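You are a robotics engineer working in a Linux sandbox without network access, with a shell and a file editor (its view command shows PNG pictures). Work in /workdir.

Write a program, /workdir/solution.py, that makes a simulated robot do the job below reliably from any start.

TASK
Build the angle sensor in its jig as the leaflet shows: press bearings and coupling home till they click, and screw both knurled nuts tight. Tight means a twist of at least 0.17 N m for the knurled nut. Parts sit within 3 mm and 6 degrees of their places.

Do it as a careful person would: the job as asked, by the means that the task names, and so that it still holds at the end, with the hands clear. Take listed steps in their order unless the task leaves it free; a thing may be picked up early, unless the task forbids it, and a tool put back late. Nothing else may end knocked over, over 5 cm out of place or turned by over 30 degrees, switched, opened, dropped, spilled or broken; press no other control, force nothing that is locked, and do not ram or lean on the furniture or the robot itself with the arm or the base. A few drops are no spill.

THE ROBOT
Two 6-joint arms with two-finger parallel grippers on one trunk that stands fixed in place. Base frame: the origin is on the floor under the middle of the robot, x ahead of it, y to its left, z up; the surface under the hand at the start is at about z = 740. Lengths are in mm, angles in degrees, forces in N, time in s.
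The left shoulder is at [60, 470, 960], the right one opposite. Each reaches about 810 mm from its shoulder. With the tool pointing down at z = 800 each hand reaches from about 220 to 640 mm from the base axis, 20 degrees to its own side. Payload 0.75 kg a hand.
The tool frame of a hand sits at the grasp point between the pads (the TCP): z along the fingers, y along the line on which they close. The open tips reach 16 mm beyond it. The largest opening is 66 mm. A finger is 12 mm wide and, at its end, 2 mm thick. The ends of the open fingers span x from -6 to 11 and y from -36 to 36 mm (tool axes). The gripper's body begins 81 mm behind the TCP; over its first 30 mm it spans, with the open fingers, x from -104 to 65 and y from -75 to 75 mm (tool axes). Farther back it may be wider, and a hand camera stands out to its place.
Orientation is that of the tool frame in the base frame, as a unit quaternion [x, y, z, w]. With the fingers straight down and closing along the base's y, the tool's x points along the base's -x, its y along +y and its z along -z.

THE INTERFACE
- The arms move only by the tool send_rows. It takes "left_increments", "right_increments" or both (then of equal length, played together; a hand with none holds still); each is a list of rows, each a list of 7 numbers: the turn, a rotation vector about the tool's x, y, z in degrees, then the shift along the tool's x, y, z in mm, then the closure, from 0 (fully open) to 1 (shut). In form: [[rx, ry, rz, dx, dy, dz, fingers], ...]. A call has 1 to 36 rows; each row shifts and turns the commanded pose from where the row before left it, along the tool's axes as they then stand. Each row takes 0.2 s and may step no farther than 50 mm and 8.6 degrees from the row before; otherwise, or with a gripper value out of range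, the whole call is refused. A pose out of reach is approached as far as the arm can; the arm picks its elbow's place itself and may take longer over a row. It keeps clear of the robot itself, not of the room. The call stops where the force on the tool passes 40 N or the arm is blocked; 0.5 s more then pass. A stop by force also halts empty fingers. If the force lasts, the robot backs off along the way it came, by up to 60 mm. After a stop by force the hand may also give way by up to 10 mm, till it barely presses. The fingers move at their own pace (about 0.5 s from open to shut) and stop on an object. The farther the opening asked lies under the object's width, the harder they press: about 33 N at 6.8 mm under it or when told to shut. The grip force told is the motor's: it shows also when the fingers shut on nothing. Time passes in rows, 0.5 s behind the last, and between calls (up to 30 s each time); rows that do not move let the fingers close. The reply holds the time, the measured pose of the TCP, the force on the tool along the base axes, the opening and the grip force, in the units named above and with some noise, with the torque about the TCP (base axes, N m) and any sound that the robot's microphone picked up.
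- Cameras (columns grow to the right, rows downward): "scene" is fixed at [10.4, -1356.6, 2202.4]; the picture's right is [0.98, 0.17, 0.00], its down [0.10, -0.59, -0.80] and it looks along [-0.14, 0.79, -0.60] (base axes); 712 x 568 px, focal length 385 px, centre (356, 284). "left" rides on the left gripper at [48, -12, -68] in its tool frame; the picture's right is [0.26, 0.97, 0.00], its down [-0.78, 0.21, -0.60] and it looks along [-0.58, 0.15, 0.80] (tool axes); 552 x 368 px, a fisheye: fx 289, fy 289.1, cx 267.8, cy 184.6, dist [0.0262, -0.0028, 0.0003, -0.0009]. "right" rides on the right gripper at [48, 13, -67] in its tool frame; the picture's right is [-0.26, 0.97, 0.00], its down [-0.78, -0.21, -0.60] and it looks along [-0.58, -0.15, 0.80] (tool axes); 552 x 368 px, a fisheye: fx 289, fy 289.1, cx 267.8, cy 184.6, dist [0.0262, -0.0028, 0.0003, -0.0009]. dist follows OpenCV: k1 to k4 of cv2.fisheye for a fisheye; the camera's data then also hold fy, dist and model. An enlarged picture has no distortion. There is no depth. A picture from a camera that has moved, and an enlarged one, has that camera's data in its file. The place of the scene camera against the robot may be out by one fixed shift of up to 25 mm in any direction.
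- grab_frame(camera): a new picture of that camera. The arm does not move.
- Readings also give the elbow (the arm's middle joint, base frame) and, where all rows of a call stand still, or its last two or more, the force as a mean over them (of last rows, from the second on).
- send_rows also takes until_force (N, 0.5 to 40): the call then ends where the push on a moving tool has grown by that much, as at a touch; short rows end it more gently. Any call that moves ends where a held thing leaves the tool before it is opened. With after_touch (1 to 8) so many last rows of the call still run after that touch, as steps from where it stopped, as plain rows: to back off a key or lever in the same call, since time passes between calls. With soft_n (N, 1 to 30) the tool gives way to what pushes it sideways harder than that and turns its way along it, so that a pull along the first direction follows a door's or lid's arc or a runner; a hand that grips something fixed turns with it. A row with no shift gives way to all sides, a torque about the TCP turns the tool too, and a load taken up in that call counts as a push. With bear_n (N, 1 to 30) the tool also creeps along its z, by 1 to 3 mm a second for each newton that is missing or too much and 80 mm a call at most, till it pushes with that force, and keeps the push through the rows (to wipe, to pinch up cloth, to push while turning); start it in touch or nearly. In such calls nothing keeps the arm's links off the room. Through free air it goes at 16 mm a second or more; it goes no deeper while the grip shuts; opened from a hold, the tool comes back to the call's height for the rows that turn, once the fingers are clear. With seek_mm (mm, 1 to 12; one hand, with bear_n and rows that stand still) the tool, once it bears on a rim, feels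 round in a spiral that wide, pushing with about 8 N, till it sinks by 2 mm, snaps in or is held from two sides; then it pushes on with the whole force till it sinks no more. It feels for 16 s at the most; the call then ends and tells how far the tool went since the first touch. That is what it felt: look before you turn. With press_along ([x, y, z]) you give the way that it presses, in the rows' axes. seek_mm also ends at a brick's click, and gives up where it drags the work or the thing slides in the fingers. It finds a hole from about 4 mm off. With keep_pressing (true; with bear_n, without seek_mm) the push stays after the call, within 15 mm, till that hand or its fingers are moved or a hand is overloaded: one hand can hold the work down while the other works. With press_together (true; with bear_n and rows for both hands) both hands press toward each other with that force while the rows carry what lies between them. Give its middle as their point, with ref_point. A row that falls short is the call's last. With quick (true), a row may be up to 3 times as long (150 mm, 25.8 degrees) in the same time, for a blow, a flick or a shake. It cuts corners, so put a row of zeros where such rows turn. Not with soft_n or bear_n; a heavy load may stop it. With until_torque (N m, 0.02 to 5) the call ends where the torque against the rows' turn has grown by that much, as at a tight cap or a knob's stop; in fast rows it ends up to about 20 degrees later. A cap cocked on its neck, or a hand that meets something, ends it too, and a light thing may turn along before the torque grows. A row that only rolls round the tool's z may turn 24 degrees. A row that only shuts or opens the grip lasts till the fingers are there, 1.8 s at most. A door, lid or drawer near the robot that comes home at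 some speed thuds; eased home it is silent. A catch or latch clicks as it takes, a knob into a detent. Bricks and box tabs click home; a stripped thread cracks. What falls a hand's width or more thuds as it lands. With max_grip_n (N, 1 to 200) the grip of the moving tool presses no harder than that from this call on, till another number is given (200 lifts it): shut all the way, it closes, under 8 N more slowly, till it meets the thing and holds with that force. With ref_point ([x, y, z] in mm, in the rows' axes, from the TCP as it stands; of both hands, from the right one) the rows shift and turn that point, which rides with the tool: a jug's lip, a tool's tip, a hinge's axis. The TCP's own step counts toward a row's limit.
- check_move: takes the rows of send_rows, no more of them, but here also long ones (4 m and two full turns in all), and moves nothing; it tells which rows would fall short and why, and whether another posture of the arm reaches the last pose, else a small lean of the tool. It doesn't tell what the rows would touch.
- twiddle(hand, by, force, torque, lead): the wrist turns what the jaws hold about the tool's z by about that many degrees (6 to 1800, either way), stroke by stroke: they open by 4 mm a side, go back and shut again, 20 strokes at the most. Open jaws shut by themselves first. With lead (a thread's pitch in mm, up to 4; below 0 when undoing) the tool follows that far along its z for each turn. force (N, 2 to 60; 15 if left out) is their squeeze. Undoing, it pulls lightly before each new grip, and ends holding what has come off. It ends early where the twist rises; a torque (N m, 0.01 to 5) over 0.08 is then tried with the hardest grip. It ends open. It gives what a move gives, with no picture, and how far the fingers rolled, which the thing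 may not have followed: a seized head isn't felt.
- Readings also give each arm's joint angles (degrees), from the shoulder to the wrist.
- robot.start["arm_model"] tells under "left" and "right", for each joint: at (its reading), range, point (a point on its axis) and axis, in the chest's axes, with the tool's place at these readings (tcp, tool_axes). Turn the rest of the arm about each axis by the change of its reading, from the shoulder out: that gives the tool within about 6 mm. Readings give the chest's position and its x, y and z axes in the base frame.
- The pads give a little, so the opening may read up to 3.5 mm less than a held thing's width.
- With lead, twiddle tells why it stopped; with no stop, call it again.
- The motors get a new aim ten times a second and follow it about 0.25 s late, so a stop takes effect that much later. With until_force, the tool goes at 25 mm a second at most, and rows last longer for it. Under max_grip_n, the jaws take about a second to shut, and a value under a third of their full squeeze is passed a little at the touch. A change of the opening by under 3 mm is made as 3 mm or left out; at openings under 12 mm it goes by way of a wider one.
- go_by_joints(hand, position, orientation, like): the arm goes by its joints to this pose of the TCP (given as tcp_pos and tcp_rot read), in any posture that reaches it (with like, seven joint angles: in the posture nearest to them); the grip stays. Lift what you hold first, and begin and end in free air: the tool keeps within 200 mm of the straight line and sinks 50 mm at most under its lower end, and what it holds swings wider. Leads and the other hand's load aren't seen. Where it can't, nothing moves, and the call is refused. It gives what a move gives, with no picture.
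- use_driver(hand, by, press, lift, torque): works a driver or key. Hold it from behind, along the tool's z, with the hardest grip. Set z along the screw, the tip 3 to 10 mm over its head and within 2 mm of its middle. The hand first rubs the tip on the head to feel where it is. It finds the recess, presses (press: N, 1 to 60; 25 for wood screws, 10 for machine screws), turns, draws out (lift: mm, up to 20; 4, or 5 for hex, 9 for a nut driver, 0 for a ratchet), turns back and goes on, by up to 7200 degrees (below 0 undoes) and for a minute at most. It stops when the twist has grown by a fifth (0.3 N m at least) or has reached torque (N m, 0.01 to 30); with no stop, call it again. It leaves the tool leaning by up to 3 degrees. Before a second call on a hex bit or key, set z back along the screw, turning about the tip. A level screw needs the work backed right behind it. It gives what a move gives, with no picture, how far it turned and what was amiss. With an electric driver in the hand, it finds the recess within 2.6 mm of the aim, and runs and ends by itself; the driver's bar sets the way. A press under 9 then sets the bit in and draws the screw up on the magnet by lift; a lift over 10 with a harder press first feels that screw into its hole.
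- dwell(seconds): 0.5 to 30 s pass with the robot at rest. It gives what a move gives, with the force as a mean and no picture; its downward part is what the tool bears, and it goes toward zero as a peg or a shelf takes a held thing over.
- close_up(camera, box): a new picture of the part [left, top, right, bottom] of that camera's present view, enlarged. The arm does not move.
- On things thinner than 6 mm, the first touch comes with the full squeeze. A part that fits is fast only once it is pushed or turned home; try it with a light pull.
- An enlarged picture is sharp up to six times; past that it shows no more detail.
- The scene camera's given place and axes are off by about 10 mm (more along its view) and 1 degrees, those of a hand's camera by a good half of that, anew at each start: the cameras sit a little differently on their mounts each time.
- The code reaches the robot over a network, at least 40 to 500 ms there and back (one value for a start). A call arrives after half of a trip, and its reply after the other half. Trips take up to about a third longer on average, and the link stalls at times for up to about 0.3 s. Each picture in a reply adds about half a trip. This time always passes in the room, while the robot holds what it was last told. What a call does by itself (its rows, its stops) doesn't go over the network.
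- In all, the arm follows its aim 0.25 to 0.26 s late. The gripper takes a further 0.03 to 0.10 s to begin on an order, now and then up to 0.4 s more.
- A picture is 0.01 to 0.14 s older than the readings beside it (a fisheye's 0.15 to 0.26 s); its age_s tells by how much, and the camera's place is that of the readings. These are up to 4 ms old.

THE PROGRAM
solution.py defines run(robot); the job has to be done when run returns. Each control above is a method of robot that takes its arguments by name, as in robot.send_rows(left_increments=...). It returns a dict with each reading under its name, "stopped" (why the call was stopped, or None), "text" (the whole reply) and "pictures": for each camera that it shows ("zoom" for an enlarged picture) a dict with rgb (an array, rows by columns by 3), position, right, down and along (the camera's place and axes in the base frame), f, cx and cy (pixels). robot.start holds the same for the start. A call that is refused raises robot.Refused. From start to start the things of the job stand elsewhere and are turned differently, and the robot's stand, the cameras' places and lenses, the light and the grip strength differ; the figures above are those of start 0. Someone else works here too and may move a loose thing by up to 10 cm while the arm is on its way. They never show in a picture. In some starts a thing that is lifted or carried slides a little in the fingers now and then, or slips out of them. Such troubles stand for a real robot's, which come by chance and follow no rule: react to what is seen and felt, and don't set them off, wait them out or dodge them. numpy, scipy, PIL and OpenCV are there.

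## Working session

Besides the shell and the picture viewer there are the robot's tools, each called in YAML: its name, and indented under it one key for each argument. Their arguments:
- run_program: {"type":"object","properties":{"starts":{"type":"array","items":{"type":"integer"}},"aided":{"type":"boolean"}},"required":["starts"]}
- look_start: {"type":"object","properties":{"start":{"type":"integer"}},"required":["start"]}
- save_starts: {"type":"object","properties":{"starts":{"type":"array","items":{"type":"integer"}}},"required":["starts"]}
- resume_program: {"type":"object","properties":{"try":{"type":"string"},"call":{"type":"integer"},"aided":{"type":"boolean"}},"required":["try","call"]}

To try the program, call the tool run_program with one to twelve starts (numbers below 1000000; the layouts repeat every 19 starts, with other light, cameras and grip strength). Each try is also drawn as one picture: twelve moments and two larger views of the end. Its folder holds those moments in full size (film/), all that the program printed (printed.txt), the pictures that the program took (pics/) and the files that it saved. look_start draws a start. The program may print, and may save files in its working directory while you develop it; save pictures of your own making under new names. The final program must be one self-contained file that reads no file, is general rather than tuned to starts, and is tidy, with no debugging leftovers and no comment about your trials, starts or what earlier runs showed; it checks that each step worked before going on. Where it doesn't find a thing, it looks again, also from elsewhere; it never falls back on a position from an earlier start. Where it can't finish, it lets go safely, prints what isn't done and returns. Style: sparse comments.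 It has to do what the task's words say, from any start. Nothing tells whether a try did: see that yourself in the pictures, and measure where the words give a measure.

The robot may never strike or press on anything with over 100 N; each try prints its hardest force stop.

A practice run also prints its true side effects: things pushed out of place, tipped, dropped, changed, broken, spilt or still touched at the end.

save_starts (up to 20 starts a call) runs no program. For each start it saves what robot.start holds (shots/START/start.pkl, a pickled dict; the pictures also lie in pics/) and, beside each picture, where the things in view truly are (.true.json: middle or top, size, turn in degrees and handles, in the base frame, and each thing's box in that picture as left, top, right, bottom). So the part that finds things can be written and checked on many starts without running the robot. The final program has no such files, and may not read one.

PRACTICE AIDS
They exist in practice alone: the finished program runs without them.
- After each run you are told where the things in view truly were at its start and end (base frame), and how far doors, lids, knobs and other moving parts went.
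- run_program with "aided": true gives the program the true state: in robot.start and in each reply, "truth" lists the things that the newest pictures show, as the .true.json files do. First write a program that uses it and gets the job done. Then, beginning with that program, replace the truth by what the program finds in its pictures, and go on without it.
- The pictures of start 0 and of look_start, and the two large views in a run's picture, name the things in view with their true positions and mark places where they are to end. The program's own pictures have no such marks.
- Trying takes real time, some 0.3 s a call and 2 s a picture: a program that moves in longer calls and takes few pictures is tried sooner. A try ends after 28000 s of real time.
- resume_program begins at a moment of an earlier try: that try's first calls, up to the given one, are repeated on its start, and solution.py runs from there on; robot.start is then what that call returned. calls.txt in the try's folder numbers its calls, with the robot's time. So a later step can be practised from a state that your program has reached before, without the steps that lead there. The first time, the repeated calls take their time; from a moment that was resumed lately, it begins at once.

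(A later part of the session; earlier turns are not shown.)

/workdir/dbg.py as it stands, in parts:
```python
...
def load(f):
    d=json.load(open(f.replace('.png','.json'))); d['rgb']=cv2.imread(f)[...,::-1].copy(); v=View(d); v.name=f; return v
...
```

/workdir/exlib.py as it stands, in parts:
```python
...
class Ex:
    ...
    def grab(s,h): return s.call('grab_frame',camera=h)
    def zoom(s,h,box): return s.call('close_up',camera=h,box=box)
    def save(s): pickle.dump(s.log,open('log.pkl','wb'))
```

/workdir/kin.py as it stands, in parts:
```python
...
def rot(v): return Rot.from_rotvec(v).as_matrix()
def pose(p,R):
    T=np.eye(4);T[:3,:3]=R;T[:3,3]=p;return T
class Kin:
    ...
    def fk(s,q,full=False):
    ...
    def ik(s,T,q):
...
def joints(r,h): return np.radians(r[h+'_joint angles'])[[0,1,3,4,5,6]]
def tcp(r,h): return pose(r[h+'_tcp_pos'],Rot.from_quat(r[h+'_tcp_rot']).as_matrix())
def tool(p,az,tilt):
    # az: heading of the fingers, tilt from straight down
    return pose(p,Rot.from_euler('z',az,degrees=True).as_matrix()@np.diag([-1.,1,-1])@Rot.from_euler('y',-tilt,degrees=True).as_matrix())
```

```bash
cd /workdir; cat > id6.py <<'E'
from kin import *
import pickle
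np.set_printoptions(precision=3,suppress=True,linewidth=200)
for s in (0,):
    L=pickle.load(open(f'runs/008_start{s}/log.pkl','rb'))
    K={h:Kin(L[0][2],h) for h in('left','right')}
    for hand in K:
     for dec in (1,2,9):
      A=[]
      for n,kw,r,c in L[1:]:
        h=kw.get('hand') or ('left' if 'left_increments' in kw else 'right')
        if h!=hand: continue
        if n!='send_rows': T=pose(kw['position'],Rot.from_quat(kw['orientation']).as_matrix()); continue
        for row in np.round(kw[h+'_increments'],dec): T=T@pose(row[3:6],rot(np.radians(row[:3])))
        q=joints(r,h); qm,e=K[h].ik(tcp(r,h),q); qm=(qm+q)/2
        qc,_=K[h].ik(T,q); _,J,_,_=K[h].fk(qc,True)
        A.append((T[:3,:3],np.linalg.inv(J)[3:,3:],(qm-qc)[3:]))
        if dec==9 and hand=='left':
            qq=qc.copy(); qq[3:]=qm[3:]
            print(Rot.from_matrix(T[:3,:3]).as_rotvec(),Rot.from_matrix(K[h].fk(qq)[:3,:3]).as_rotvec(),np.degrees(qm-qc).round(1))
      R=Rot.from_matrix(np.array([a[0] for a in A])); Ji=np.array([a[1] for a in A]); E=np.array([a[2] for a in A])
      rng=np.random.default_rng(0)
      for name,Q in (('none',lambda r:r),('rv',lambda r:Rot.from_rotvec(np.round(r.as_rotvec(),2)))):
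        best=[]
        for x in np.r_[np.zeros((1,3)),rng.normal(size=(1000,3))*.005]:
            d=(Q(Rot.from_rotvec(x)*R)*R.inv()).as_rotvec()
            res=E-np.einsum('nij,nj->ni',Ji,d); res-=res.mean(0)
            best.append((np.degrees(np.sqrt((res**2).mean())),*x))
        best=np.array(best); print(s,hand,dec,name,best[0,0].round(3),best[best[:,0].argmin()],end=' | ')
      print()
E
python id6.py
```

```text
0 left 1 none 1.159 [ 1.06  -0.002 -0.001  0.014] | 0 left 1 rv 1.201 [ 1.052 -0.003 -0.001  0.015] | 
0 left 2 none 0.303 [ 0.297  0.002 -0.    -0.001] | 0 left 2 rv 0.43 [ 0.32   0.001 -0.008 -0.003] | 
[ 0.725  2.706 -0.128] [ 0.72   2.705 -0.124] [ 0.3  2.1  0.2 -0.4 -0.1  0.5]
[ 0.716  2.709 -0.131] [ 0.721  2.713 -0.127] [ 0.2  2.1 -0.3 -0.2  0.3  0. ]
[ 0.769  2.694 -0.112] [ 0.762  2.698 -0.115] [-0.1  0.4  0.6  0.2  0.1  0.2]
[ 0.697  2.669 -0.116] [ 0.691  2.671 -0.117] [ 0.3  2.   0.7 -0.1  0.   0.3]
[ 0.701  2.73  -0.147] [ 0.704  2.729 -0.141] [ 0.1 -0.2  0.5 -0.5  0.   0.3]
[ 0.746  2.678 -0.122] [ 0.734  2.684 -0.127] [-0.   1.3  0.8  0.2  0.1  0.4]
[ 0.689  2.71  -0.136] [ 0.693  2.706 -0.132] [ 0.3  1.8  0.1 -0.3 -0.2  0. ]
[ 0.648  2.719 -0.156] [ 0.651  2.718 -0.15 ] [ 0.   1.7 -0.1 -0.5  0.   0.2]
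[ 0.721  2.763 -0.122] [ 0.724  2.756 -0.129] [-0.3  0.2  0.6  0.5 -0.4 -0.6]
[ 0.978  2.42  -0.28 ] [ 0.971  2.415 -0.287] [-0.  -0.   1.5  0.1 -0.5  0.1]
[ 1.021  2.445 -0.25 ] [ 1.023  2.439 -0.261] [-0.1  0.3  1.   0.6 -0.4 -0.5]
[ 0.964  2.425 -0.284] [ 0.966  2.431 -0.275] [ 0.2  1.8  0.5 -0.4  0.4  0.2]
[ 0.985  2.424 -0.264] [ 0.983  2.425 -0.263] [ 0.1  3.3 -0.4 -0.1  0.1  0.1]
[ 1.031  2.444 -0.228] [ 1.034  2.453 -0.229] [-0.2  0.7  0.   0.4  0.5 -0.2]
[ 0.992  2.42  -0.262] [ 0.999  2.413 -0.259] [ 0.1  3.   0.6 -0.1 -0.2 -0.3]
[ 1.028  2.451 -0.239] [ 1.023  2.445 -0.244] [ 0.1  0.1  1.5  0.  -0.4  0.1]
[ 0.914  2.468 -0.302] [ 0.919  2.461 -0.294] [ 0.5  2.2  1.1 -0.5 -0.2 -0.1]
[ 0.974  2.46  -0.254] [ 0.973  2.462 -0.261] [-0.2  0.7  0.8  0.4 -0.  -0.2]
[ 0.901  2.23  -0.364] [ 0.904  2.224 -0.367] [-0.1  0.   1.8  0.2 -0.3 -0.4]
[ 0.883  2.194 -0.364] [ 0.881  2.193 -0.366] [-0.1  1.   1.1  0.  -0.1  0.1]
[ 0.892  2.203 -0.358] [ 0.898  2.208 -0.361] [-0.   1.8  0.5  0.6  0.3 -0.6]
[ 0.863  2.24  -0.356] [ 0.865  2.231 -0.357] [ 0.1  0.2  1.4 -0.1 -0.4 -0.2]
[ 0.889  2.265 -0.378] [ 0.89   2.262 -0.374] [ 0.   2.1  0.2 -0.3 -0.1  0. ]
[ 0.951  2.226 -0.328] [ 0.953  2.237 -0.332] [-0.   0.3  0.7  0.7  0.5 -0.4]
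[ 0.88   2.209 -0.352] [ 0.881  2.226 -0.348] [ 0.2  1.3 -0.1  0.2  0.9  0. ]
[ 0.894  2.302 -0.363] [ 0.896  2.296 -0.362] [ 0.   0.3  0.4 -0.2 -0.3 -0.1]
[ 0.873  2.29  -0.339] [ 0.871  2.29  -0.337] [ 0.4  0.6  0.4 -0.3  0.   0.3]
[-0.     2.793 -0.   ] [-0.005  2.789 -0.002] [ 0.4  2.9 -0.3 -0.1 -0.2  0.3]
[-0.022  2.733 -0.038] [-0.021  2.742 -0.034] [ 0.1  3.   0.5  0.1  0.5 -0.2]
[0.037 2.775 0.009] [0.035 2.777 0.005] [ 0.3  2.2 -0.4  0.3  0.1 -0.1]
[0.043 2.76  0.036] [0.045 2.763 0.031] [ 0.   2.5  0.1  0.4  0.  -0.3]
[0.031 2.823 0.025] [0.033 2.824 0.027] [ 0.1  2.7 -0.2  0.   0.1 -0.1]
[0.021 2.851 0.029] [0.024 2.848 0.027] [-0.2  0.8  0.6  0.  -0.2 -0.1]
[ 0.002  2.735 -0.059] [ 0.004  2.739 -0.055] [ 0.1  2.5  0.9 -0.   0.3 -0.1]
[-0.014  2.769 -0.011] [-0.01   2.766 -0.018] [ 0.1  2.6 -0.   0.3 -0.3 -0.3]
[0.039 2.803 0.017] [0.041 2.81  0.019] [ 0.1  0.2  0.3  0.2  0.4 -0.2]
[-0.259  2.956  0.023] [-0.256  2.956  0.023] [ 0.4  1.8 -0.3 -0.  -0.1 -0.1]
[-0.252  2.938 -0.024] [-0.261  2.95  -0.013] [ 0.1  1.9  0.1 -0.1  0.8  0.4]
[-0.27   2.929  0.014] [-0.273  2.935  0.015] [ 0.3  0.8  0.5  0.2  0.3 -0.1]
[-0.254  2.933  0.028] [-0.254  2.931  0.024] [-0.1  1.7 -0.3  0.1 -0.2 -0.1]
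[-0.283  2.998  0.036] [-0.283  3.002  0.04 ] [ 0.1 -0.2  0.5 -0.   0.3 -0. ]
[-0.263  2.938 -0.044] [-0.265  2.945 -0.035] [-0.   1.9  0.3 -0.2  0.5  0.2]
[-0.295  2.983  0.017] [-0.292  2.988  0.013] [ 0.2 -0.2 -0.2  0.4  0.1 -0.4]
[-0.283  2.925  0.035] [-0.289  2.927  0.036] [0.2 2.  0.  0.  0.1 0.2]
[-0.225  2.84  -0.026] [-0.224  2.853 -0.02 ] [-0.   1.7  0.5  0.2  0.8 -0.2]
0 left 9 none 0.299 [0.293 0.002 0.006 0.003] | 0 left 9 rv 0.427 [ 0.318  0.002 -0.     0.004] | 
0 right 1 none 0.613 [ 0.493 -0.005  0.011  0.007] | 0 right 1 rv 0.664 [ 0.527 -0.001  0.01   0.008] | 
0 right 2 none 0.296 [ 0.293  0.001  0.004 -0.003] | 0 right 2 rv 0.424 [0.343 0.001 0.008 0.001] | 
0 right 9 none 0.319 [ 0.306  0.001  0.006 -0.005] | 0 right 9 rv 0.417 [ 0.361 -0.002 -0.006 -0.   ] | 
```

```bash
cd /workdir; cat > id7.py <<'E'
from kin import *
import pickle
from scipy.optimize import least_squares
np.set_printoptions(precision=3,suppress=True,linewidth=200)
D=[]
for s in (0,1,2):
    L=pickle.load(open(f'runs/008_start{s}/log.pkl','rb'))
    K={h:Kin(L[0][2],h) for h in('left','right')}; prev={}
    for n,kw,r,c in L[1:]:
        h=kw.get('hand') or ('left' if 'left_increments' in kw else 'right')
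        q=joints(r,h); qm,e=K[h].ik(tcp(r,h),q)
        if n=='send_rows':
            qc,e2=K[h].ik(pose(*c[h]),q)
            T,J,P,A=K[h].fk(qm,True); rad=lambda p:np.hypot(*(p[:2]-P[1,:2]))/1000
            if np.abs(qm-prev[h]).max()<.15: D.append((np.degrees(qc),np.degrees(qm),np.degrees(prev[h]),J*np.pi/180,[rad(P[2]),rad(P[4]),rad(T[:3,3])],s,h=='left',not any(kw[h+'_increments'][-1][:6])))
        prev[h]=qm
qc,qm,qp,J,r,S,H,hold=map(np.array,zip(*D))
g2=(r[:,0]+r[:,1]+r[:,2]*.5); g3=(r[:,1]-r[:,0])+.5*(r[:,2]-r[:,0]); print(g2.min(),g2.max(),g3.min(),g3.max())
def pred(x):
    hi=np.tile(x[:6],(len(qc),1)); lo=np.tile(x[6:12],(len(qc),1))
    hi[:,1]+=x[12]*g2; lo[:,1]+=x[13]*g2; hi[:,2]+=x[14]*g3; lo[:,2]+=x[15]*g3
    hi[:,4]+=x[16]*(r[:,2]-r[:,1]); lo[:,4]+=x[16]*(r[:,2]-r[:,1])
    return np.clip(qp,qc-hi,qc-lo)
def res(x): return np.einsum('nij,nj->ni',J,qm-pred(x))*[1,1,.5,150,150,150]
x=np.r_[.15,0,.1,.1,.1,.1,-.15,0,-.7,-.1,-.1,-.1,-.3,-2,0,0,0]
o=least_squares(lambda x:res(x).ravel(),x,loss='soft_l1'); print(o.x)
e=res(o.x)/[1,1,.5,np.pi/180,np.pi/180,np.pi/180]; e[:,3:]/=150
print(e.std(0),e[hold].std(0),e[~hold].std(0),(qm-pred(o.x)).std(0))
for s in range(3):
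  for h in(0,1): m=(S==s)&(H==h); print(s,h,e[m].mean(0),e[m].std(0))
E
python id7.py
```

```text
0.4538475855802586 1.2121487000019644 0.33271216268173687 0.5091778365730257
[ 0.148  0.212  0.842  0.053  0.13   0.225 -0.17  -0.723 -0.213 -0.205 -0.224 -0.018 -0.582 -2.027 -1.706 -1.091 -1.432]
[0.935 0.85  1.243 0.152 0.195 0.165] [0.972 0.806 1.371 0.149 0.195 0.146] [0.897 0.887 1.1   0.154 0.192 0.18 ] [0.127 0.147 0.294 0.239 0.258 0.314]
0 0 [-0.064 -0.462  0.018  0.013  0.044 -0.017] [1.173 0.848 1.322 0.165 0.193 0.137]
0 1 [-0.402 -0.058 -0.377  0.003  0.041  0.011] [1.168 0.933 1.473 0.167 0.222 0.143]
1 0 [ 0.181 -0.086 -0.126 -0.033  0.007  0.031] [0.755 0.618 0.914 0.153 0.175 0.174]
1 1 [-0.087 -0.108  0.094 -0.066 -0.008 -0.013] [0.899 1.279 1.524 0.146 0.202 0.2  ]
2 0 [ 0.163 -0.043  0.195  0.027 -0.015 -0.022] [0.652 0.52  0.821 0.114 0.164 0.155]
2 1 [-0.278  0.102  0.145 -0.014  0.029 -0.059] [0.657 0.532 1.139 0.141 0.197 0.16 ]
```

```bash
cd /workdir; cat > id3.py <<'E'
from kin import *
import pickle
np.set_printoptions(precision=4,suppress=True,linewidth=200)
L=pickle.load(open(f'runs/007_start0/log.pkl','rb'))
h='left';K=Kin(L[0][2],h); T=tcp(L[0][2],h); prev=None; T[:3,:3]=np.diag([-1.,1,-1])
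for i,(n,kw,r,c) in enumerate(L[1:]):
    for row in kw['left_increments']: T=T@pose(row[3:6],rot(np.radians(row[:3])))
    R=Rot.from_matrix(T[:3,:3]); Rm=Rot.from_quat(r['left_tcp_rot'])
    if i and (prev.inv()*Rm).magnitude()>.004: print(i,pr,R.as_rotvec(),(Rm.as_rotvec()-prev.as_rotvec()).round(3),R.as_quat(),(Rm.as_quat()-prev.as_quat()).round(3))
    prev=Rm; pr=R.as_rotvec()
E
python id3.py
```

```text
29 [ 0.9877  2.4426 -0.2805] [ 0.9885  2.4427 -0.2827] [ 0.012 -0.001 -0.003] [ 0.3618  0.894  -0.1035  0.2432] [ 0.004 -0.001 -0.001 -0.002]
31 [ 0.9892  2.4429 -0.2849] [ 0.99    2.443  -0.2871] [ 0.     0.001 -0.011] [ 0.3622  0.8938 -0.105   0.2426] [-0.    -0.    -0.004 -0.001]
35 [ 0.9922  2.4435 -0.2936] [ 0.9929  2.4436 -0.2958] [-0.001  0.004 -0.009] [ 0.363   0.8935 -0.1081  0.2413] [-0.001  0.    -0.003 -0.002]
40 [ 0.9959  2.4442 -0.3045] [ 0.9966  2.4443 -0.3067] [ 0.008 -0.002 -0.011] [ 0.3641  0.893  -0.112   0.2397] [ 0.003 -0.001 -0.004 -0.001]
45 [ 0.9996  2.4448 -0.3154] [ 1.0003  2.445  -0.3176] [-0.002  0.002 -0.008] [ 0.3651  0.8925 -0.1159  0.2381] [-0.001  0.    -0.003 -0.001]
67 [ 1.001   2.4465 -0.3169] [ 1.0017  2.4481 -0.3161] [0.005 0.008 0.005] [ 0.3653  0.8929 -0.1153  0.2366] [ 0.001  0.001  0.002 -0.004]
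68 [ 1.0017  2.4481 -0.3161] [ 1.0024  2.4497 -0.3154] [-0.001 -0.005 -0.003] [ 0.3654  0.8931 -0.115   0.2358] [ 0.    -0.001 -0.001  0.002]
72 [ 1.0044  2.4543 -0.3131] [ 1.0051  2.4559 -0.3124] [0.001 0.005 0.005] [ 0.3658  0.8939 -0.1137  0.2327] [-0.     0.001  0.002 -0.002]
76 [ 1.0071  2.4606 -0.3101] [ 1.0078  2.4622 -0.3094] [0.003 0.004 0.005] [ 0.3662  0.8947 -0.1124  0.2296] [ 0.001  0.     0.002 -0.002]
81 [ 1.0106  2.4684 -0.3064] [ 1.0112  2.47   -0.3056] [0.002 0.004 0.002] [ 0.3667  0.8957 -0.1108  0.2256] [ 0.     0.001  0.001 -0.002]
84 [ 1.0126  2.4731 -0.3041] [ 1.0133  2.4746 -0.3033] [0.002 0.011 0.002] [ 0.367   0.8963 -0.1099  0.2233] [-0.     0.001  0.001 -0.005]
89 [ 1.0203  2.4732 -0.3009] [ 1.0224  2.4721 -0.3004] [ 0.009 -0.01   0.001] [ 0.3702  0.8952 -0.1088  0.2229] [ 0.004 -0.002  0.     0.003]
90 [ 1.0224  2.4721 -0.3004] [ 1.0245  2.4711 -0.2998] [0.004 0.003 0.002] [ 0.371   0.8949 -0.1086  0.223 ] [ 0.001  0.     0.001 -0.002]
96 [ 1.035   2.466  -0.2971] [ 1.0371  2.465  -0.2965] [ 0.005 -0.001  0.006] [ 0.3757  0.8929 -0.1074  0.2236] [ 0.002 -0.     0.002 -0.   ]
```

```bash
cd /workdir; cat > ex7.py <<'E'
def run(robot):
    import sys
    sys.stdout=open('out.txt','w')
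    e=Ex(robot)
    def go(h,p,az,t,**k):
        T=tool(p,az,t); return e.go(h,p,T[:3,:3],step=45,astep=8,hold=3,**k)
    try:
      for h,s in (('left',1),('right',-1)):
        go(h,[440,280*s,1020],-10*s,0); e.grab(h)
      for h,s in (('left',1),('right',-1)):
        go(h,[430,110*s,950],-44*s,15); e.grab(h); e.zoom(h,[130,0,410,220])
        go(h,[430,130*s,930],-25*s,55); e.grab(h)
        if h=='left':
            for b in ([60,20,290,200],[240,20,470,200]): e.zoom(h,b)
        go(h,[440,280*s,1020],-10*s,0)
    finally:
        e.save(); sys.stdout.flush()
E
cat kin.py exlib.py ex7.py > solution.py
```

```text
(no output)
```

run_program:
  starts: [0,1,2,3,4,5,6,7,8,9]
  aided: true

```text
start 0: the program ran to its end; ended at 21 s after 18 calls; force stops 0; side effects: none; picture: runs/009_start0/film.png
truly, at the start (base frame, mm): red coil middle [402.0, 259.0, 759.0], turned -60.0 degrees; yellow coil middle [421.0, 349.0, 759.0], turned -60.0 degrees; blue coil middle [368.0, 318.0, 759.0], turned -60.0 degrees; red coil middle [490.0, 232.0, 759.0], turned -60.0 degrees; yellow coil middle [437.0, 201.0, 759.0], turned -60.0 degrees; blue coil middle [456.0, 291.0, 759.0], turned -60.0 degrees; sensor rotor middle [543.0, -230.0, 784.0], turned -68.0 degrees; brass collar middle [497.0, -303.0, 751.0], turned -68.0 degrees; bearing bridge middle [635.0, -268.0, 752.0], turned -68.0 degrees; white pillar middle [581.0, -323.0, 767.0], turned -68.0 degrees; white pillar middle [602.0, -373.0, 767.0], turned -68.0 degrees; knurled nut middle [517.0, -351.0, 753.0], turned -68.0 degrees; ball bearing middle [531.0, 289.0, 750.0], turned -60.0 degrees; knurled nut middle [539.0, -403.0, 753.0], turned -68.0 degrees; shaft coupling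 middle [475.0, -249.0, 759.0], turned -68.0 degrees; rotor parts holder middle [565.0, -297.0, 748.0], turned -68.0 degrees
truly, at the end (base frame, mm): red coil middle [402.0, 259.0, 759.0], turned -60.0 degrees; yellow coil middle [421.0, 349.0, 759.0], turned -60.0 degrees; red coil middle [490.0, 232.0, 759.0], turned -60.0 degrees; yellow coil middle [437.0, 201.0, 759.0], turned -60.0 degrees; blue coil middle [456.0, 291.0, 759.0], turned -60.0 degrees; sensor rotor middle [543.0, -230.0, 784.0], turned -68.0 degrees; brass collar middle [497.0, -303.0, 751.0], turned -68.0 degrees; bearing bridge middle [635.0, -268.0, 752.0], turned -68.0 degrees; white pillar middle [581.0, -323.0, 767.0], turned -68.0 degrees; white pillar middle [602.0, -373.0, 767.0], turned -68.0 degrees; ball bearing middle [491.0, 357.0, 750.0], turned -60.0 degrees; knurled nut middle [517.0, -351.0, 753.0], turned -68.0 degrees; ball bearing middle [531.0, 289.0, 750.0], turned -60.0 degrees; knurled nut middle [539.0, -403.0, 753.0], turned -68.0 degrees; shaft coupling middle [475.0, -249.0, 759.0], turned -68.0 degrees; coil holder middle [452.0, 289.0, 743.0], turned -60.0 degrees

start 1: the program ran to its end; ended at 20 s after 18 calls; force stops 0; side effects: none; picture: runs/009_start1/film.png
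truly, at the start (base frame, mm): red coil middle [403.0, 236.0, 759.0], turned -88.0 degrees; yellow coil middle [463.0, 306.0, 759.0], turned -88.0 degrees; blue coil middle [401.0, 304.0, 759.0], turned -88.0 degrees; red coil middle [467.0, 170.0, 759.0], turned -88.0 degrees; yellow coil middle [405.0, 168.0, 759.0], turned -88.0 degrees; blue coil middle [465.0, 238.0, 759.0], turned -88.0 degrees; sensor rotor middle [519.0, -235.0, 784.0], turned -88.0 degrees; brass collar middle [451.0, -288.0, 751.0], turned -88.0 degrees; bearing bridge middle [591.0, -302.0, 752.0], turned -88.0 degrees; white pillar middle [523.0, -335.0, 767.0], turned -88.0 degrees; white pillar middle [525.0, -390.0, 767.0], turned -88.0 degrees; ball bearing middle [527.0, 280.0, 750.0], turned -88.0 degrees; knurled nut middle [453.0, -340.0, 753.0], turned -88.0 degrees; ball bearing middle [530.0, 200.0, 750.0], turned -88.0 degrees; knurled nut middle [455.0, -396.0, 753.0], turned -88.0 degrees; shaft coupling middle [448.0, -230.0, 759.0], turned -88.0 degrees
truly, at the end (base frame, mm): red coil middle [403.0, 236.0, 759.0], turned -88.0 degrees; yellow coil middle [463.0, 306.0, 759.0], turned -88.0 degrees; blue coil middle [401.0, 304.0, 759.0], turned -88.0 degrees; red coil middle [467.0, 170.0, 759.0], turned -88.0 degrees; yellow coil middle [405.0, 168.0, 759.0], turned -88.0 degrees; blue coil middle [465.0, 238.0, 759.0], turned -88.0 degrees; sensor rotor middle [519.0, -235.0, 784.0], turned -88.0 degrees; brass collar middle [451.0, -288.0, 751.0], turned -88.0 degrees; bearing bridge middle [591.0, -302.0, 752.0], turned -88.0 degrees; white pillar middle [523.0, -335.0, 767.0], turned -88.0 degrees; white pillar middle [525.0, -390.0, 767.0], turned -88.0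 degrees; ball bearing middle [527.0, 280.0, 750.0], turned -88.0 degrees; knurled nut middle [453.0, -340.0, 753.0], turned -88.0 degrees; ball bearing middle [530.0, 200.0, 750.0], turned -88.0 degrees; knurled nut middle [455.0, -396.0, 753.0], turned -88.0 degrees; shaft coupling middle [448.0, -230.0, 759.0], turned -88.0 degrees

start 2: the program ran to its end; ended at 22 s after 18 calls; force stops 0; side effects: none; picture: runs/009_start2/film.png
truly, at the start (base frame, mm): red coil middle [522.0, 279.0, 759.0], turned -87.0 degrees; yellow coil middle [581.0, 350.0, 759.0], turned -87.0 degrees; blue coil middle [519.0, 347.0, 759.0], turned -87.0 degrees; red coil middle [588.0, 214.0, 759.0], turned -87.0 degrees; yellow coil middle [526.0, 211.0, 759.0], turned -87.0 degrees; blue coil middle [584.0, 282.0, 759.0], turned -87.0 degrees; sensor rotor middle [485.0, -217.0, 784.0], turned -76.0 degrees; brass collar middle [430.0, -283.0, 751.0], turned -76.0 degrees; bearing bridge middle [570.0, -268.0, 752.0], turned -76.0 degrees; white pillar middle [510.0, -314.0, 767.0], turned -76.0 degrees; white pillar middle [523.0, -368.0, 767.0], turned -76.0 degrees; ball bearing middle [646.0, 325.0, 750.0], turned -87.0 degrees; knurled nut middle [442.0, -333.0, 753.0], turned -76.0 degrees; ball bearing middle [650.0, 246.0, 750.0], turned -87.0 degrees; knurled nut middle [456.0, -387.0, 753.0], turned -76.0 degrees; shaft coupling middle [416.0, -226.0, 759.0], turned -76.0 degrees
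truly, at the end (base frame, mm): red coil middle [522.0, 279.0, 759.0], turned -87.0 degrees; yellow coil middle [581.0, 350.0, 759.0], turned -87.0 degrees; blue coil middle [519.0, 347.0, 759.0], turned -87.0 degrees; red coil middle [588.0, 214.0, 759.0], turned -87.0 degrees; yellow coil middle [526.0, 211.0, 759.0], turned -87.0 degrees; blue coil middle [584.0, 282.0, 759.0], turned -87.0 degrees; sensor rotor middle [485.0, -217.0, 784.0], turned -76.0 degrees; brass collar middle [430.0, -283.0, 751.0], turned -76.0 degrees; bearing bridge middle [570.0, -268.0, 752.0], turned -76.0 degrees; white pillar middle [510.0, -314.0, 767.0], turned -76.0 degrees; white pillar middle [523.0, -368.0, 767.0], turned -76.0 degrees; ball bearing middle [646.0, 325.0, 750.0], turned -87.0 degrees; knurled nut middle [442.0, -333.0, 753.0], turned -76.0 degrees; ball bearing middle [650.0, 246.0, 750.0], turned -87.0 degrees; knurled nut middle [456.0, -387.0, 753.0], turned -76.0 degrees; shaft coupling middle [416.0, -226.0, 759.0], turned -76.0 degrees

start 3: the program ran to its end; ended at 30 s after 18 calls; force stops 0; side effects: none; picture: runs/009_start3/film.png
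truly, at the start (base frame, mm): red coil middle [553.0, 330.0, 759.0], turned -123.0 degrees; yellow coil middle [642.0, 353.0, 759.0], turned -123.0 degrees; blue coil middle [590.0, 387.0, 759.0], turned -123.0 degrees; red coil middle [568.0, 239.0, 759.0], turned -123.0 degrees; yellow coil middle [516.0, 273.0, 759.0], turned -123.0 degrees; blue coil middle [605.0, 296.0, 759.0], turned -123.0 degrees; sensor rotor middle [503.0, -208.0, 784.0], turned -90.0 degrees; brass collar middle [433.0, -257.0, 751.0], turned -90.0 degrees; bearing bridge middle [572.0, -278.0, 752.0], turned -90.0 degrees; white pillar middle [502.0, -308.0, 767.0], turned -90.0 degrees; white pillar middle [502.0, -363.0, 767.0], turned -90.0 degrees; ball bearing middle [681.0, 295.0, 750.0], turned -123.0 degrees; knurled nut middle [432.0, -309.0, 753.0], turned -90.0 degrees; ball bearing middle [637.0, 228.0, 750.0], turned -123.0 degrees; knurled nut middle [432.0, -365.0, 753.0], turned -90.0 degrees; shaft coupling middle [433.0, -199.0, 759.0], turned -90.0 degrees
truly, at the end (base frame, mm): red coil middle [553.0, 330.0, 759.0], turned -123.0 degrees; yellow coil middle [642.0, 353.0, 759.0], turned -123.0 degrees; blue coil middle [590.0, 387.0, 759.0], turned -123.0 degrees; red coil middle [568.0, 239.0, 759.0], turned -123.0 degrees; yellow coil middle [516.0, 273.0, 759.0], turned -123.0 degrees; blue coil middle [605.0, 296.0, 759.0], turned -123.0 degrees; sensor rotor middle [503.0, -208.0, 784.0], turned -90.0 degrees; brass collar middle [433.0, -257.0, 751.0], turned -90.0 degrees; bearing bridge middle [572.0, -278.0, 752.0], turned -90.0 degrees; white pillar middle [502.0, -308.0, 767.0], turned -90.0 degrees; white pillar middle [502.0, -363.0, 767.0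], turned -90.0 degrees; ball bearing middle [681.0, 295.0, 750.0], turned -123.0 degrees; knurled nut middle [432.0, -309.0, 753.0], turned -90.0 degrees; ball bearing middle [637.0, 228.0, 750.0], turned -123.0 degrees; knurled nut middle [432.0, -365.0, 753.0], turned -90.0 degrees; shaft coupling middle [433.0, -199.0, 759.0], turned -90.0 degrees

start 4: the program ran to its end; ended at 26 s after 18 calls; force stops 0; side effects: none; picture: runs/009_start4/film.png
truly, at the start (base frame, mm): red coil middle [567.0, 269.0, 759.0], turned -78.0 degrees; yellow coil middle [615.0, 348.0, 759.0], turned -78.0 degrees; blue coil middle [554.0, 335.0, 759.0], turned -78.0 degrees; red coil middle [642.0, 215.0, 759.0], turned -78.0 degrees; yellow coil middle [581.0, 202.0, 759.0], turned -78.0 degrees; blue coil middle [628.0, 281.0, 759.0], turned -78.0 degrees; sensor rotor middle [595.0, -228.0, 784.0], turned -114.0 degrees; brass collar middle [511.0, -246.0, 751.0], turned -114.0 degrees; bearing bridge middle [631.0, -320.0, 752.0], turned -114.0 degrees; white pillar middle [555.0, -320.0, 767.0], turned -114.0 degrees; white pillar middle [533.0, -370.0, 767.0], turned -114.0 degrees; ball bearing middle [683.0, 333.0, 750.0], turned -78.0 degrees; knurled nut middle [490.0, -293.0, 753.0], turned -114.0 degrees; ball bearing middle [699.0, 255.0, 750.0], turned -78.0 degrees; knurled nut middle [467.0, -344.0, 753.0], turned -114.0 degrees; shaft coupling middle [534.0, -192.0, 759.0], turned -114.0 degrees
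truly, at the end (base frame, mm): red coil middle [567.0, 269.0, 759.0], turned -78.0 degrees; yellow coil middle [615.0, 348.0, 759.0], turned -78.0 degrees; blue coil middle [554.0, 335.0, 759.0], turned -78.0 degrees; red coil middle [642.0, 215.0, 759.0], turned -78.0 degrees; yellow coil middle [581.0, 202.0, 759.0], turned -78.0 degrees; blue coil middle [628.0, 281.0, 759.0], turned -78.0 degrees; sensor rotor middle [595.0, -228.0, 784.0], turned -114.0 degrees; brass collar middle [511.0, -246.0, 751.0], turned -114.0 degrees; bearing bridge middle [631.0, -320.0, 752.0], turned -114.0 degrees; white pillar middle [555.0, -320.0, 767.0], turned -114.0 degrees; white pillar middle [533.0, -370.0, 767.0], turned -114.0 degrees; ball bearing middle [683.0, 333.0, 750.0], turned -78.0 degrees; knurled nut middle [490.0, -293.0, 753.0], turned -114.0 degrees; ball bearing middle [699.0, 255.0, 750.0], turned -78.0 degrees; knurled nut middle [467.0, -344.0, 753.0], turned -114.0 degrees; shaft coupling middle [534.0, -192.0, 759.0], turned -114.0 degrees

start 5: the program ran to its end; ended at 28 s after 18 calls; force stops 0; side effects: none; picture: runs/009_start5/film.png
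truly, at the start (base frame, mm): red coil middle [564.0, 271.0, 759.0], turned -72.0 degrees; yellow coil middle [601.0, 355.0, 759.0], turned -72.0 degrees; blue coil middle [542.0, 336.0, 759.0], turned -72.0 degrees; red coil middle [644.0, 226.0, 759.0], turned -72.0 degrees; yellow coil middle [585.0, 207.0, 759.0], turned -72.0 degrees; blue coil middle [623.0, 290.0, 759.0], turned -72.0 degrees; sensor rotor middle [527.0, -212.0, 784.0], turned -105.0 degrees; brass collar middle [446.0, -242.0, 751.0], turned -105.0 degrees; bearing bridge middle [576.0, -298.0, 752.0], turned -105.0 degrees; white pillar middle [500.0, -309.0, 767.0], turned -105.0 degrees; white pillar middle [486.0, -362.0, 767.0], turned -105.0 degrees; ball bearing middle [671.0, 348.0, 750.0], turned -72.0 degrees; knurled nut middle [432.0, -292.0, 753.0], turned -105.0 degrees; ball bearing middle [696.0, 272.0, 750.0], turned -72.0 degrees; knurled nut middle [418.0, -346.0, 753.0], turned -105.0 degrees; shaft coupling middle [461.0, -186.0, 759.0], turned -105.0 degrees
truly, at the end (base frame, mm): red coil middle [564.0, 271.0, 759.0], turned -72.0 degrees; yellow coil middle [601.0, 355.0, 759.0], turned -72.0 degrees; blue coil middle [542.0, 336.0, 759.0], turned -72.0 degrees; red coil middle [644.0, 226.0, 759.0], turned -72.0 degrees; yellow coil middle [585.0, 207.0, 759.0], turned -72.0 degrees; blue coil middle [623.0, 290.0, 759.0], turned -72.0 degrees; sensor rotor middle [527.0, -212.0, 784.0], turned -105.0 degrees; brass collar middle [446.0, -242.0, 751.0], turned -105.0 degrees; bearing bridge middle [576.0, -298.0, 752.0], turned -105.0 degrees; white pillar middle [500.0, -309.0, 767.0], turned -105.0 degrees; white pillar middle [486.0, -362.0, 767.0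], turned -105.0 degrees; ball bearing middle [671.0, 348.0, 750.0], turned -72.0 degrees; knurled nut middle [432.0, -292.0, 753.0], turned -105.0 degrees; ball bearing middle [696.0, 272.0, 750.0], turned -72.0 degrees; knurled nut middle [418.0, -346.0, 753.0], turned -105.0 degrees; shaft coupling middle [461.0, -186.0, 759.0], turned -105.0 degrees

start 6: the program ran to its end; ended at 25 s after 18 calls; force stops 0; side effects: none; picture: runs/009_start6/film.png
truly, at the start (base frame, mm): red coil middle [485.0, 265.0, 759.0], turned -103.0 degrees; yellow coil middle [561.0, 316.0, 759.0], turned -103.0 degrees; red coil middle [530.0, 184.0, 759.0], turned -103.0 degrees; yellow coil middle [469.0, 198.0, 759.0], turned -103.0 degrees; blue coil middle [545.0, 250.0, 759.0], turned -103.0 degrees; sensor rotor middle [617.0, -213.0, 784.0], turned -103.0 degrees; brass collar middle [538.0, -245.0, 751.0], turned -103.0 degrees; bearing bridge middle [669.0, -297.0, 752.0], turned -103.0 degrees; white pillar middle [594.0, -310.0, 767.0], turned -103.0 degrees; white pillar middle [582.0, -363.0, 767.0], turned -103.0 degrees; ball bearing middle [617.0, 274.0, 750.0], turned -103.0 degrees; knurled nut middle [526.0, -296.0, 753.0], turned -103.0 degrees; ball bearing middle [598.0, 196.0, 750.0], turned -103.0 degrees; knurled nut middle [513.0, -350.0, 753.0], turned -103.0 degrees; shaft coupling middle [551.0, -189.0, 759.0], turned -103.0 degrees; rotor parts holder middle [596.0, -280.0, 748.0], turned -103.0 degrees
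truly, at the end (base frame, mm): red coil middle [485.0, 265.0, 759.0], turned -103.0 degrees; yellow coil middle [561.0, 316.0, 759.0], turned -103.0 degrees; blue coil middle [501.0, 331.0, 759.0], turned -103.0 degrees; red coil middle [530.0, 184.0, 759.0], turned -103.0 degrees; yellow coil middle [469.0, 198.0, 759.0], turned -103.0 degrees; blue coil middle [545.0, 250.0, 759.0], turned -103.0 degrees; sensor rotor middle [617.0, -213.0, 784.0], turned -103.0 degrees; brass collar middle [538.0, -245.0, 751.0], turned -103.0 degrees; bearing bridge middle [669.0, -297.0, 752.0], turned -103.0 degrees; white pillar middle [594.0, -310.0, 767.0], turned -103.0 degrees; white pillar middle [582.0, -363.0, 767.0], turned -103.0 degrees; ball bearing middle [617.0, 274.0, 750.0], turned -103.0 degrees; knurled nut middle [526.0, -296.0, 753.0], turned -103.0 degrees; ball bearing middle [598.0, 196.0, 750.0], turned -103.0 degrees; knurled nut middle [513.0, -350.0, 753.0], turned -103.0 degrees; shaft coupling middle [551.0, -189.0, 759.0], turned -103.0 degrees

start 7: the program ran to its end; ended at 28 s after 18 calls; force stops 0; side effects: none; picture: runs/009_start7/film.png
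truly, at the start (base frame, mm): red coil middle [540.0, 289.0, 759.0], turned -69.0 degrees; yellow coil middle [573.0, 375.0, 759.0], turned -69.0 degrees; blue coil middle [516.0, 353.0, 759.0], turned -69.0 degrees; red coil middle [623.0, 248.0, 759.0], turned -69.0 degrees; yellow coil middle [565.0, 226.0, 759.0], turned -69.0 degrees; blue coil middle [598.0, 312.0, 759.0], turned -69.0 degrees; sensor rotor middle [485.0, -206.0, 784.0], turned -73.0 degrees; brass collar middle [433.0, -275.0, 751.0], turned -73.0 degrees; bearing bridge middle [573.0, -252.0, 752.0], turned -73.0 degrees; white pillar middle [515.0, -301.0, 767.0], turned -73.0 degrees; white pillar middle [531.0, -354.0, 767.0], turned -73.0 degrees; ball bearing middle [643.0, 372.0, 750.0], turned -69.0 degrees; knurled nut middle [449.0, -324.0, 753.0], turned -73.0 degrees; ball bearing middle [672.0, 298.0, 750.0], turned -69.0 degrees; knurled nut middle [466.0, -378.0, 753.0], turned -73.0 degrees; shaft coupling middle [416.0, -219.0, 759.0], turned -73.0 degrees
truly, at the end (base frame, mm): red coil middle [540.0, 289.0, 759.0], turned -69.0 degrees; yellow coil middle [573.0, 375.0, 759.0], turned -69.0 degrees; blue coil middle [516.0, 353.0, 759.0], turned -69.0 degrees; red coil middle [623.0, 248.0, 759.0], turned -69.0 degrees; yellow coil middle [565.0, 226.0, 759.0], turned -69.0 degrees; blue coil middle [598.0, 312.0, 759.0], turned -69.0 degrees; sensor rotor middle [485.0, -206.0, 784.0], turned -73.0 degrees; brass collar middle [433.0, -275.0, 751.0], turned -73.0 degrees; bearing bridge middle [573.0, -252.0, 752.0], turned -73.0 degrees; white pillar middle [515.0, -301.0, 767.0], turned -73.0 degrees; white pillar middle [531.0, -354.0, 767.0], turned -73.0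 degrees; ball bearing middle [643.0, 372.0, 750.0], turned -69.0 degrees; knurled nut middle [449.0, -324.0, 753.0], turned -73.0 degrees; ball bearing middle [672.0, 298.0, 750.0], turned -69.0 degrees; knurled nut middle [466.0, -378.0, 753.0], turned -73.0 degrees; shaft coupling middle [416.0, -219.0, 759.0], turned -73.0 degrees

start 8: the program ran to its end; ended at 20 s after 18 calls; force stops 0; side effects: none; picture: runs/009_start8/film.png
truly, at the start (base frame, mm): red coil middle [409.0, 304.0, 759.0], turned -103.0 degrees; blue coil middle [424.0, 370.0, 759.0], turned -103.0 degrees; red coil middle [454.0, 224.0, 759.0], turned -103.0 degrees; yellow coil middle [394.0, 237.0, 759.0], turned -103.0 degrees; sensor rotor middle [596.0, -246.0, 784.0], turned -92.0 degrees; brass collar middle [524.0, -293.0, 751.0], turned -92.0 degrees; bearing bridge middle [663.0, -318.0, 752.0], turned -92.0 degrees; white pillar middle [592.0, -345.0, 767.0], turned -92.0 degrees; white pillar middle [590.0, -400.0, 767.0], turned -92.0 degrees; knurled nut middle [522.0, -345.0, 753.0], turned -92.0 degrees; ball bearing middle [523.0, 237.0, 750.0], turned -103.0 degrees; knurled nut middle [520.0, -401.0, 753.0], turned -92.0 degrees; shaft coupling middle [526.0, -235.0, 759.0], turned -92.0 degrees; rotor parts holder middle [588.0, -315.0, 748.0], turned -92.0 degrees; stator plate middle [540.0, 0.0, 784.0], turned -90.0 degrees; coil holder middle [466.0, 291.0, 743.0], turned -103.0 degrees
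truly, at the end (base frame, mm): red coil middle [409.0, 304.0, 759.0], turned -103.0 degrees; yellow coil middle [485.0, 356.0, 759.0], turned -103.0 degrees; red coil middle [454.0, 224.0, 759.0], turned -103.0 degrees; yellow coil middle [394.0, 237.0, 759.0], turned -103.0 degrees; blue coil middle [470.0, 290.0, 759.0], turned -103.0 degrees; sensor rotor middle [596.0, -246.0, 784.0], turned -92.0 degrees; brass collar middle [524.0, -293.0, 751.0], turned -92.0 degrees; bearing bridge middle [663.0, -318.0, 752.0], turned -92.0 degrees; white pillar middle [592.0, -345.0, 767.0], turned -92.0 degrees; white pillar middle [590.0, -400.0, 767.0], turned -92.0 degrees; ball bearing middle [541.0, 315.0, 750.0], turned -103.0 degrees; knurled nut middle [522.0, -345.0, 753.0], turned -92.0 degrees; ball bearing middle [523.0, 237.0, 750.0], turned -103.0 degrees; knurled nut middle [520.0, -401.0, 753.0], turned -92.0 degrees; shaft coupling middle [526.0, -235.0, 759.0], turned -92.0 degrees; coil holder middle [466.0, 291.0, 743.0], turned -103.0 degrees

start 9: the program ran to its end; ended at 20 s after 18 calls; force stops 0; side effects: none; picture: runs/009_start9/film.png
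truly, at the start (base frame, mm): red coil middle [449.0, 269.0, 759.0], turned -100.0 degrees; yellow coil middle [522.0, 325.0, 759.0], turned -100.0 degrees; blue coil middle [461.0, 336.0, 759.0], turned -100.0 degrees; red coil middle [498.0, 191.0, 759.0], turned -100.0 degrees; yellow coil middle [437.0, 202.0, 759.0], turned -100.0 degrees; blue coil middle [510.0, 258.0, 759.0], turned -100.0 degrees; sensor rotor middle [610.0, -222.0, 784.0], turned -80.0 degrees; brass collar middle [549.0, -284.0, 751.0], turned -80.0 degrees; bearing bridge middle [691.0, -279.0, 752.0], turned -80.0 degrees; white pillar middle [627.0, -321.0, 767.0], turned -80.0 degrees; white pillar middle [636.0, -375.0, 767.0], turned -80.0 degrees; ball bearing middle [580.0, 286.0, 750.0], turned -100.0 degrees; knurled nut middle [558.0, -335.0, 753.0], turned -80.0 degrees; ball bearing middle [566.0, 207.0, 750.0], turned -100.0 degrees; knurled nut middle [568.0, -390.0, 753.0], turned -80.0 degrees; shaft coupling middle [540.0, -226.0, 759.0], turned -80.0 degrees
truly, at the end (base frame, mm): red coil middle [449.0, 269.0, 759.0], turned -100.0 degrees; yellow coil middle [522.0, 325.0, 759.0], turned -100.0 degrees; blue coil middle [461.0, 336.0, 759.0], turned -100.0 degrees; red coil middle [498.0, 191.0, 759.0], turned -100.0 degrees; yellow coil middle [437.0, 202.0, 759.0], turned -100.0 degrees; blue coil middle [510.0, 258.0, 759.0], turned -100.0 degrees; sensor rotor middle [610.0, -222.0, 784.0], turned -80.0 degrees; brass collar middle [549.0, -284.0, 751.0], turned -80.0 degrees; bearing bridge middle [691.0, -279.0, 752.0], turned -80.0 degrees; white pillar middle [627.0, -321.0, 767.0], turned -80.0 degrees; white pillar middle [636.0, -375.0, 767.0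], turned -80.0 degrees; ball bearing middle [580.0, 286.0, 750.0], turned -100.0 degrees; knurled nut middle [558.0, -335.0, 753.0], turned -80.0 degrees; ball bearing middle [566.0, 207.0, 750.0], turned -100.0 degrees; knurled nut middle [568.0, -390.0, 753.0], turned -80.0 degrees; shaft coupling middle [540.0, -226.0, 759.0], turned -80.0 degrees
```

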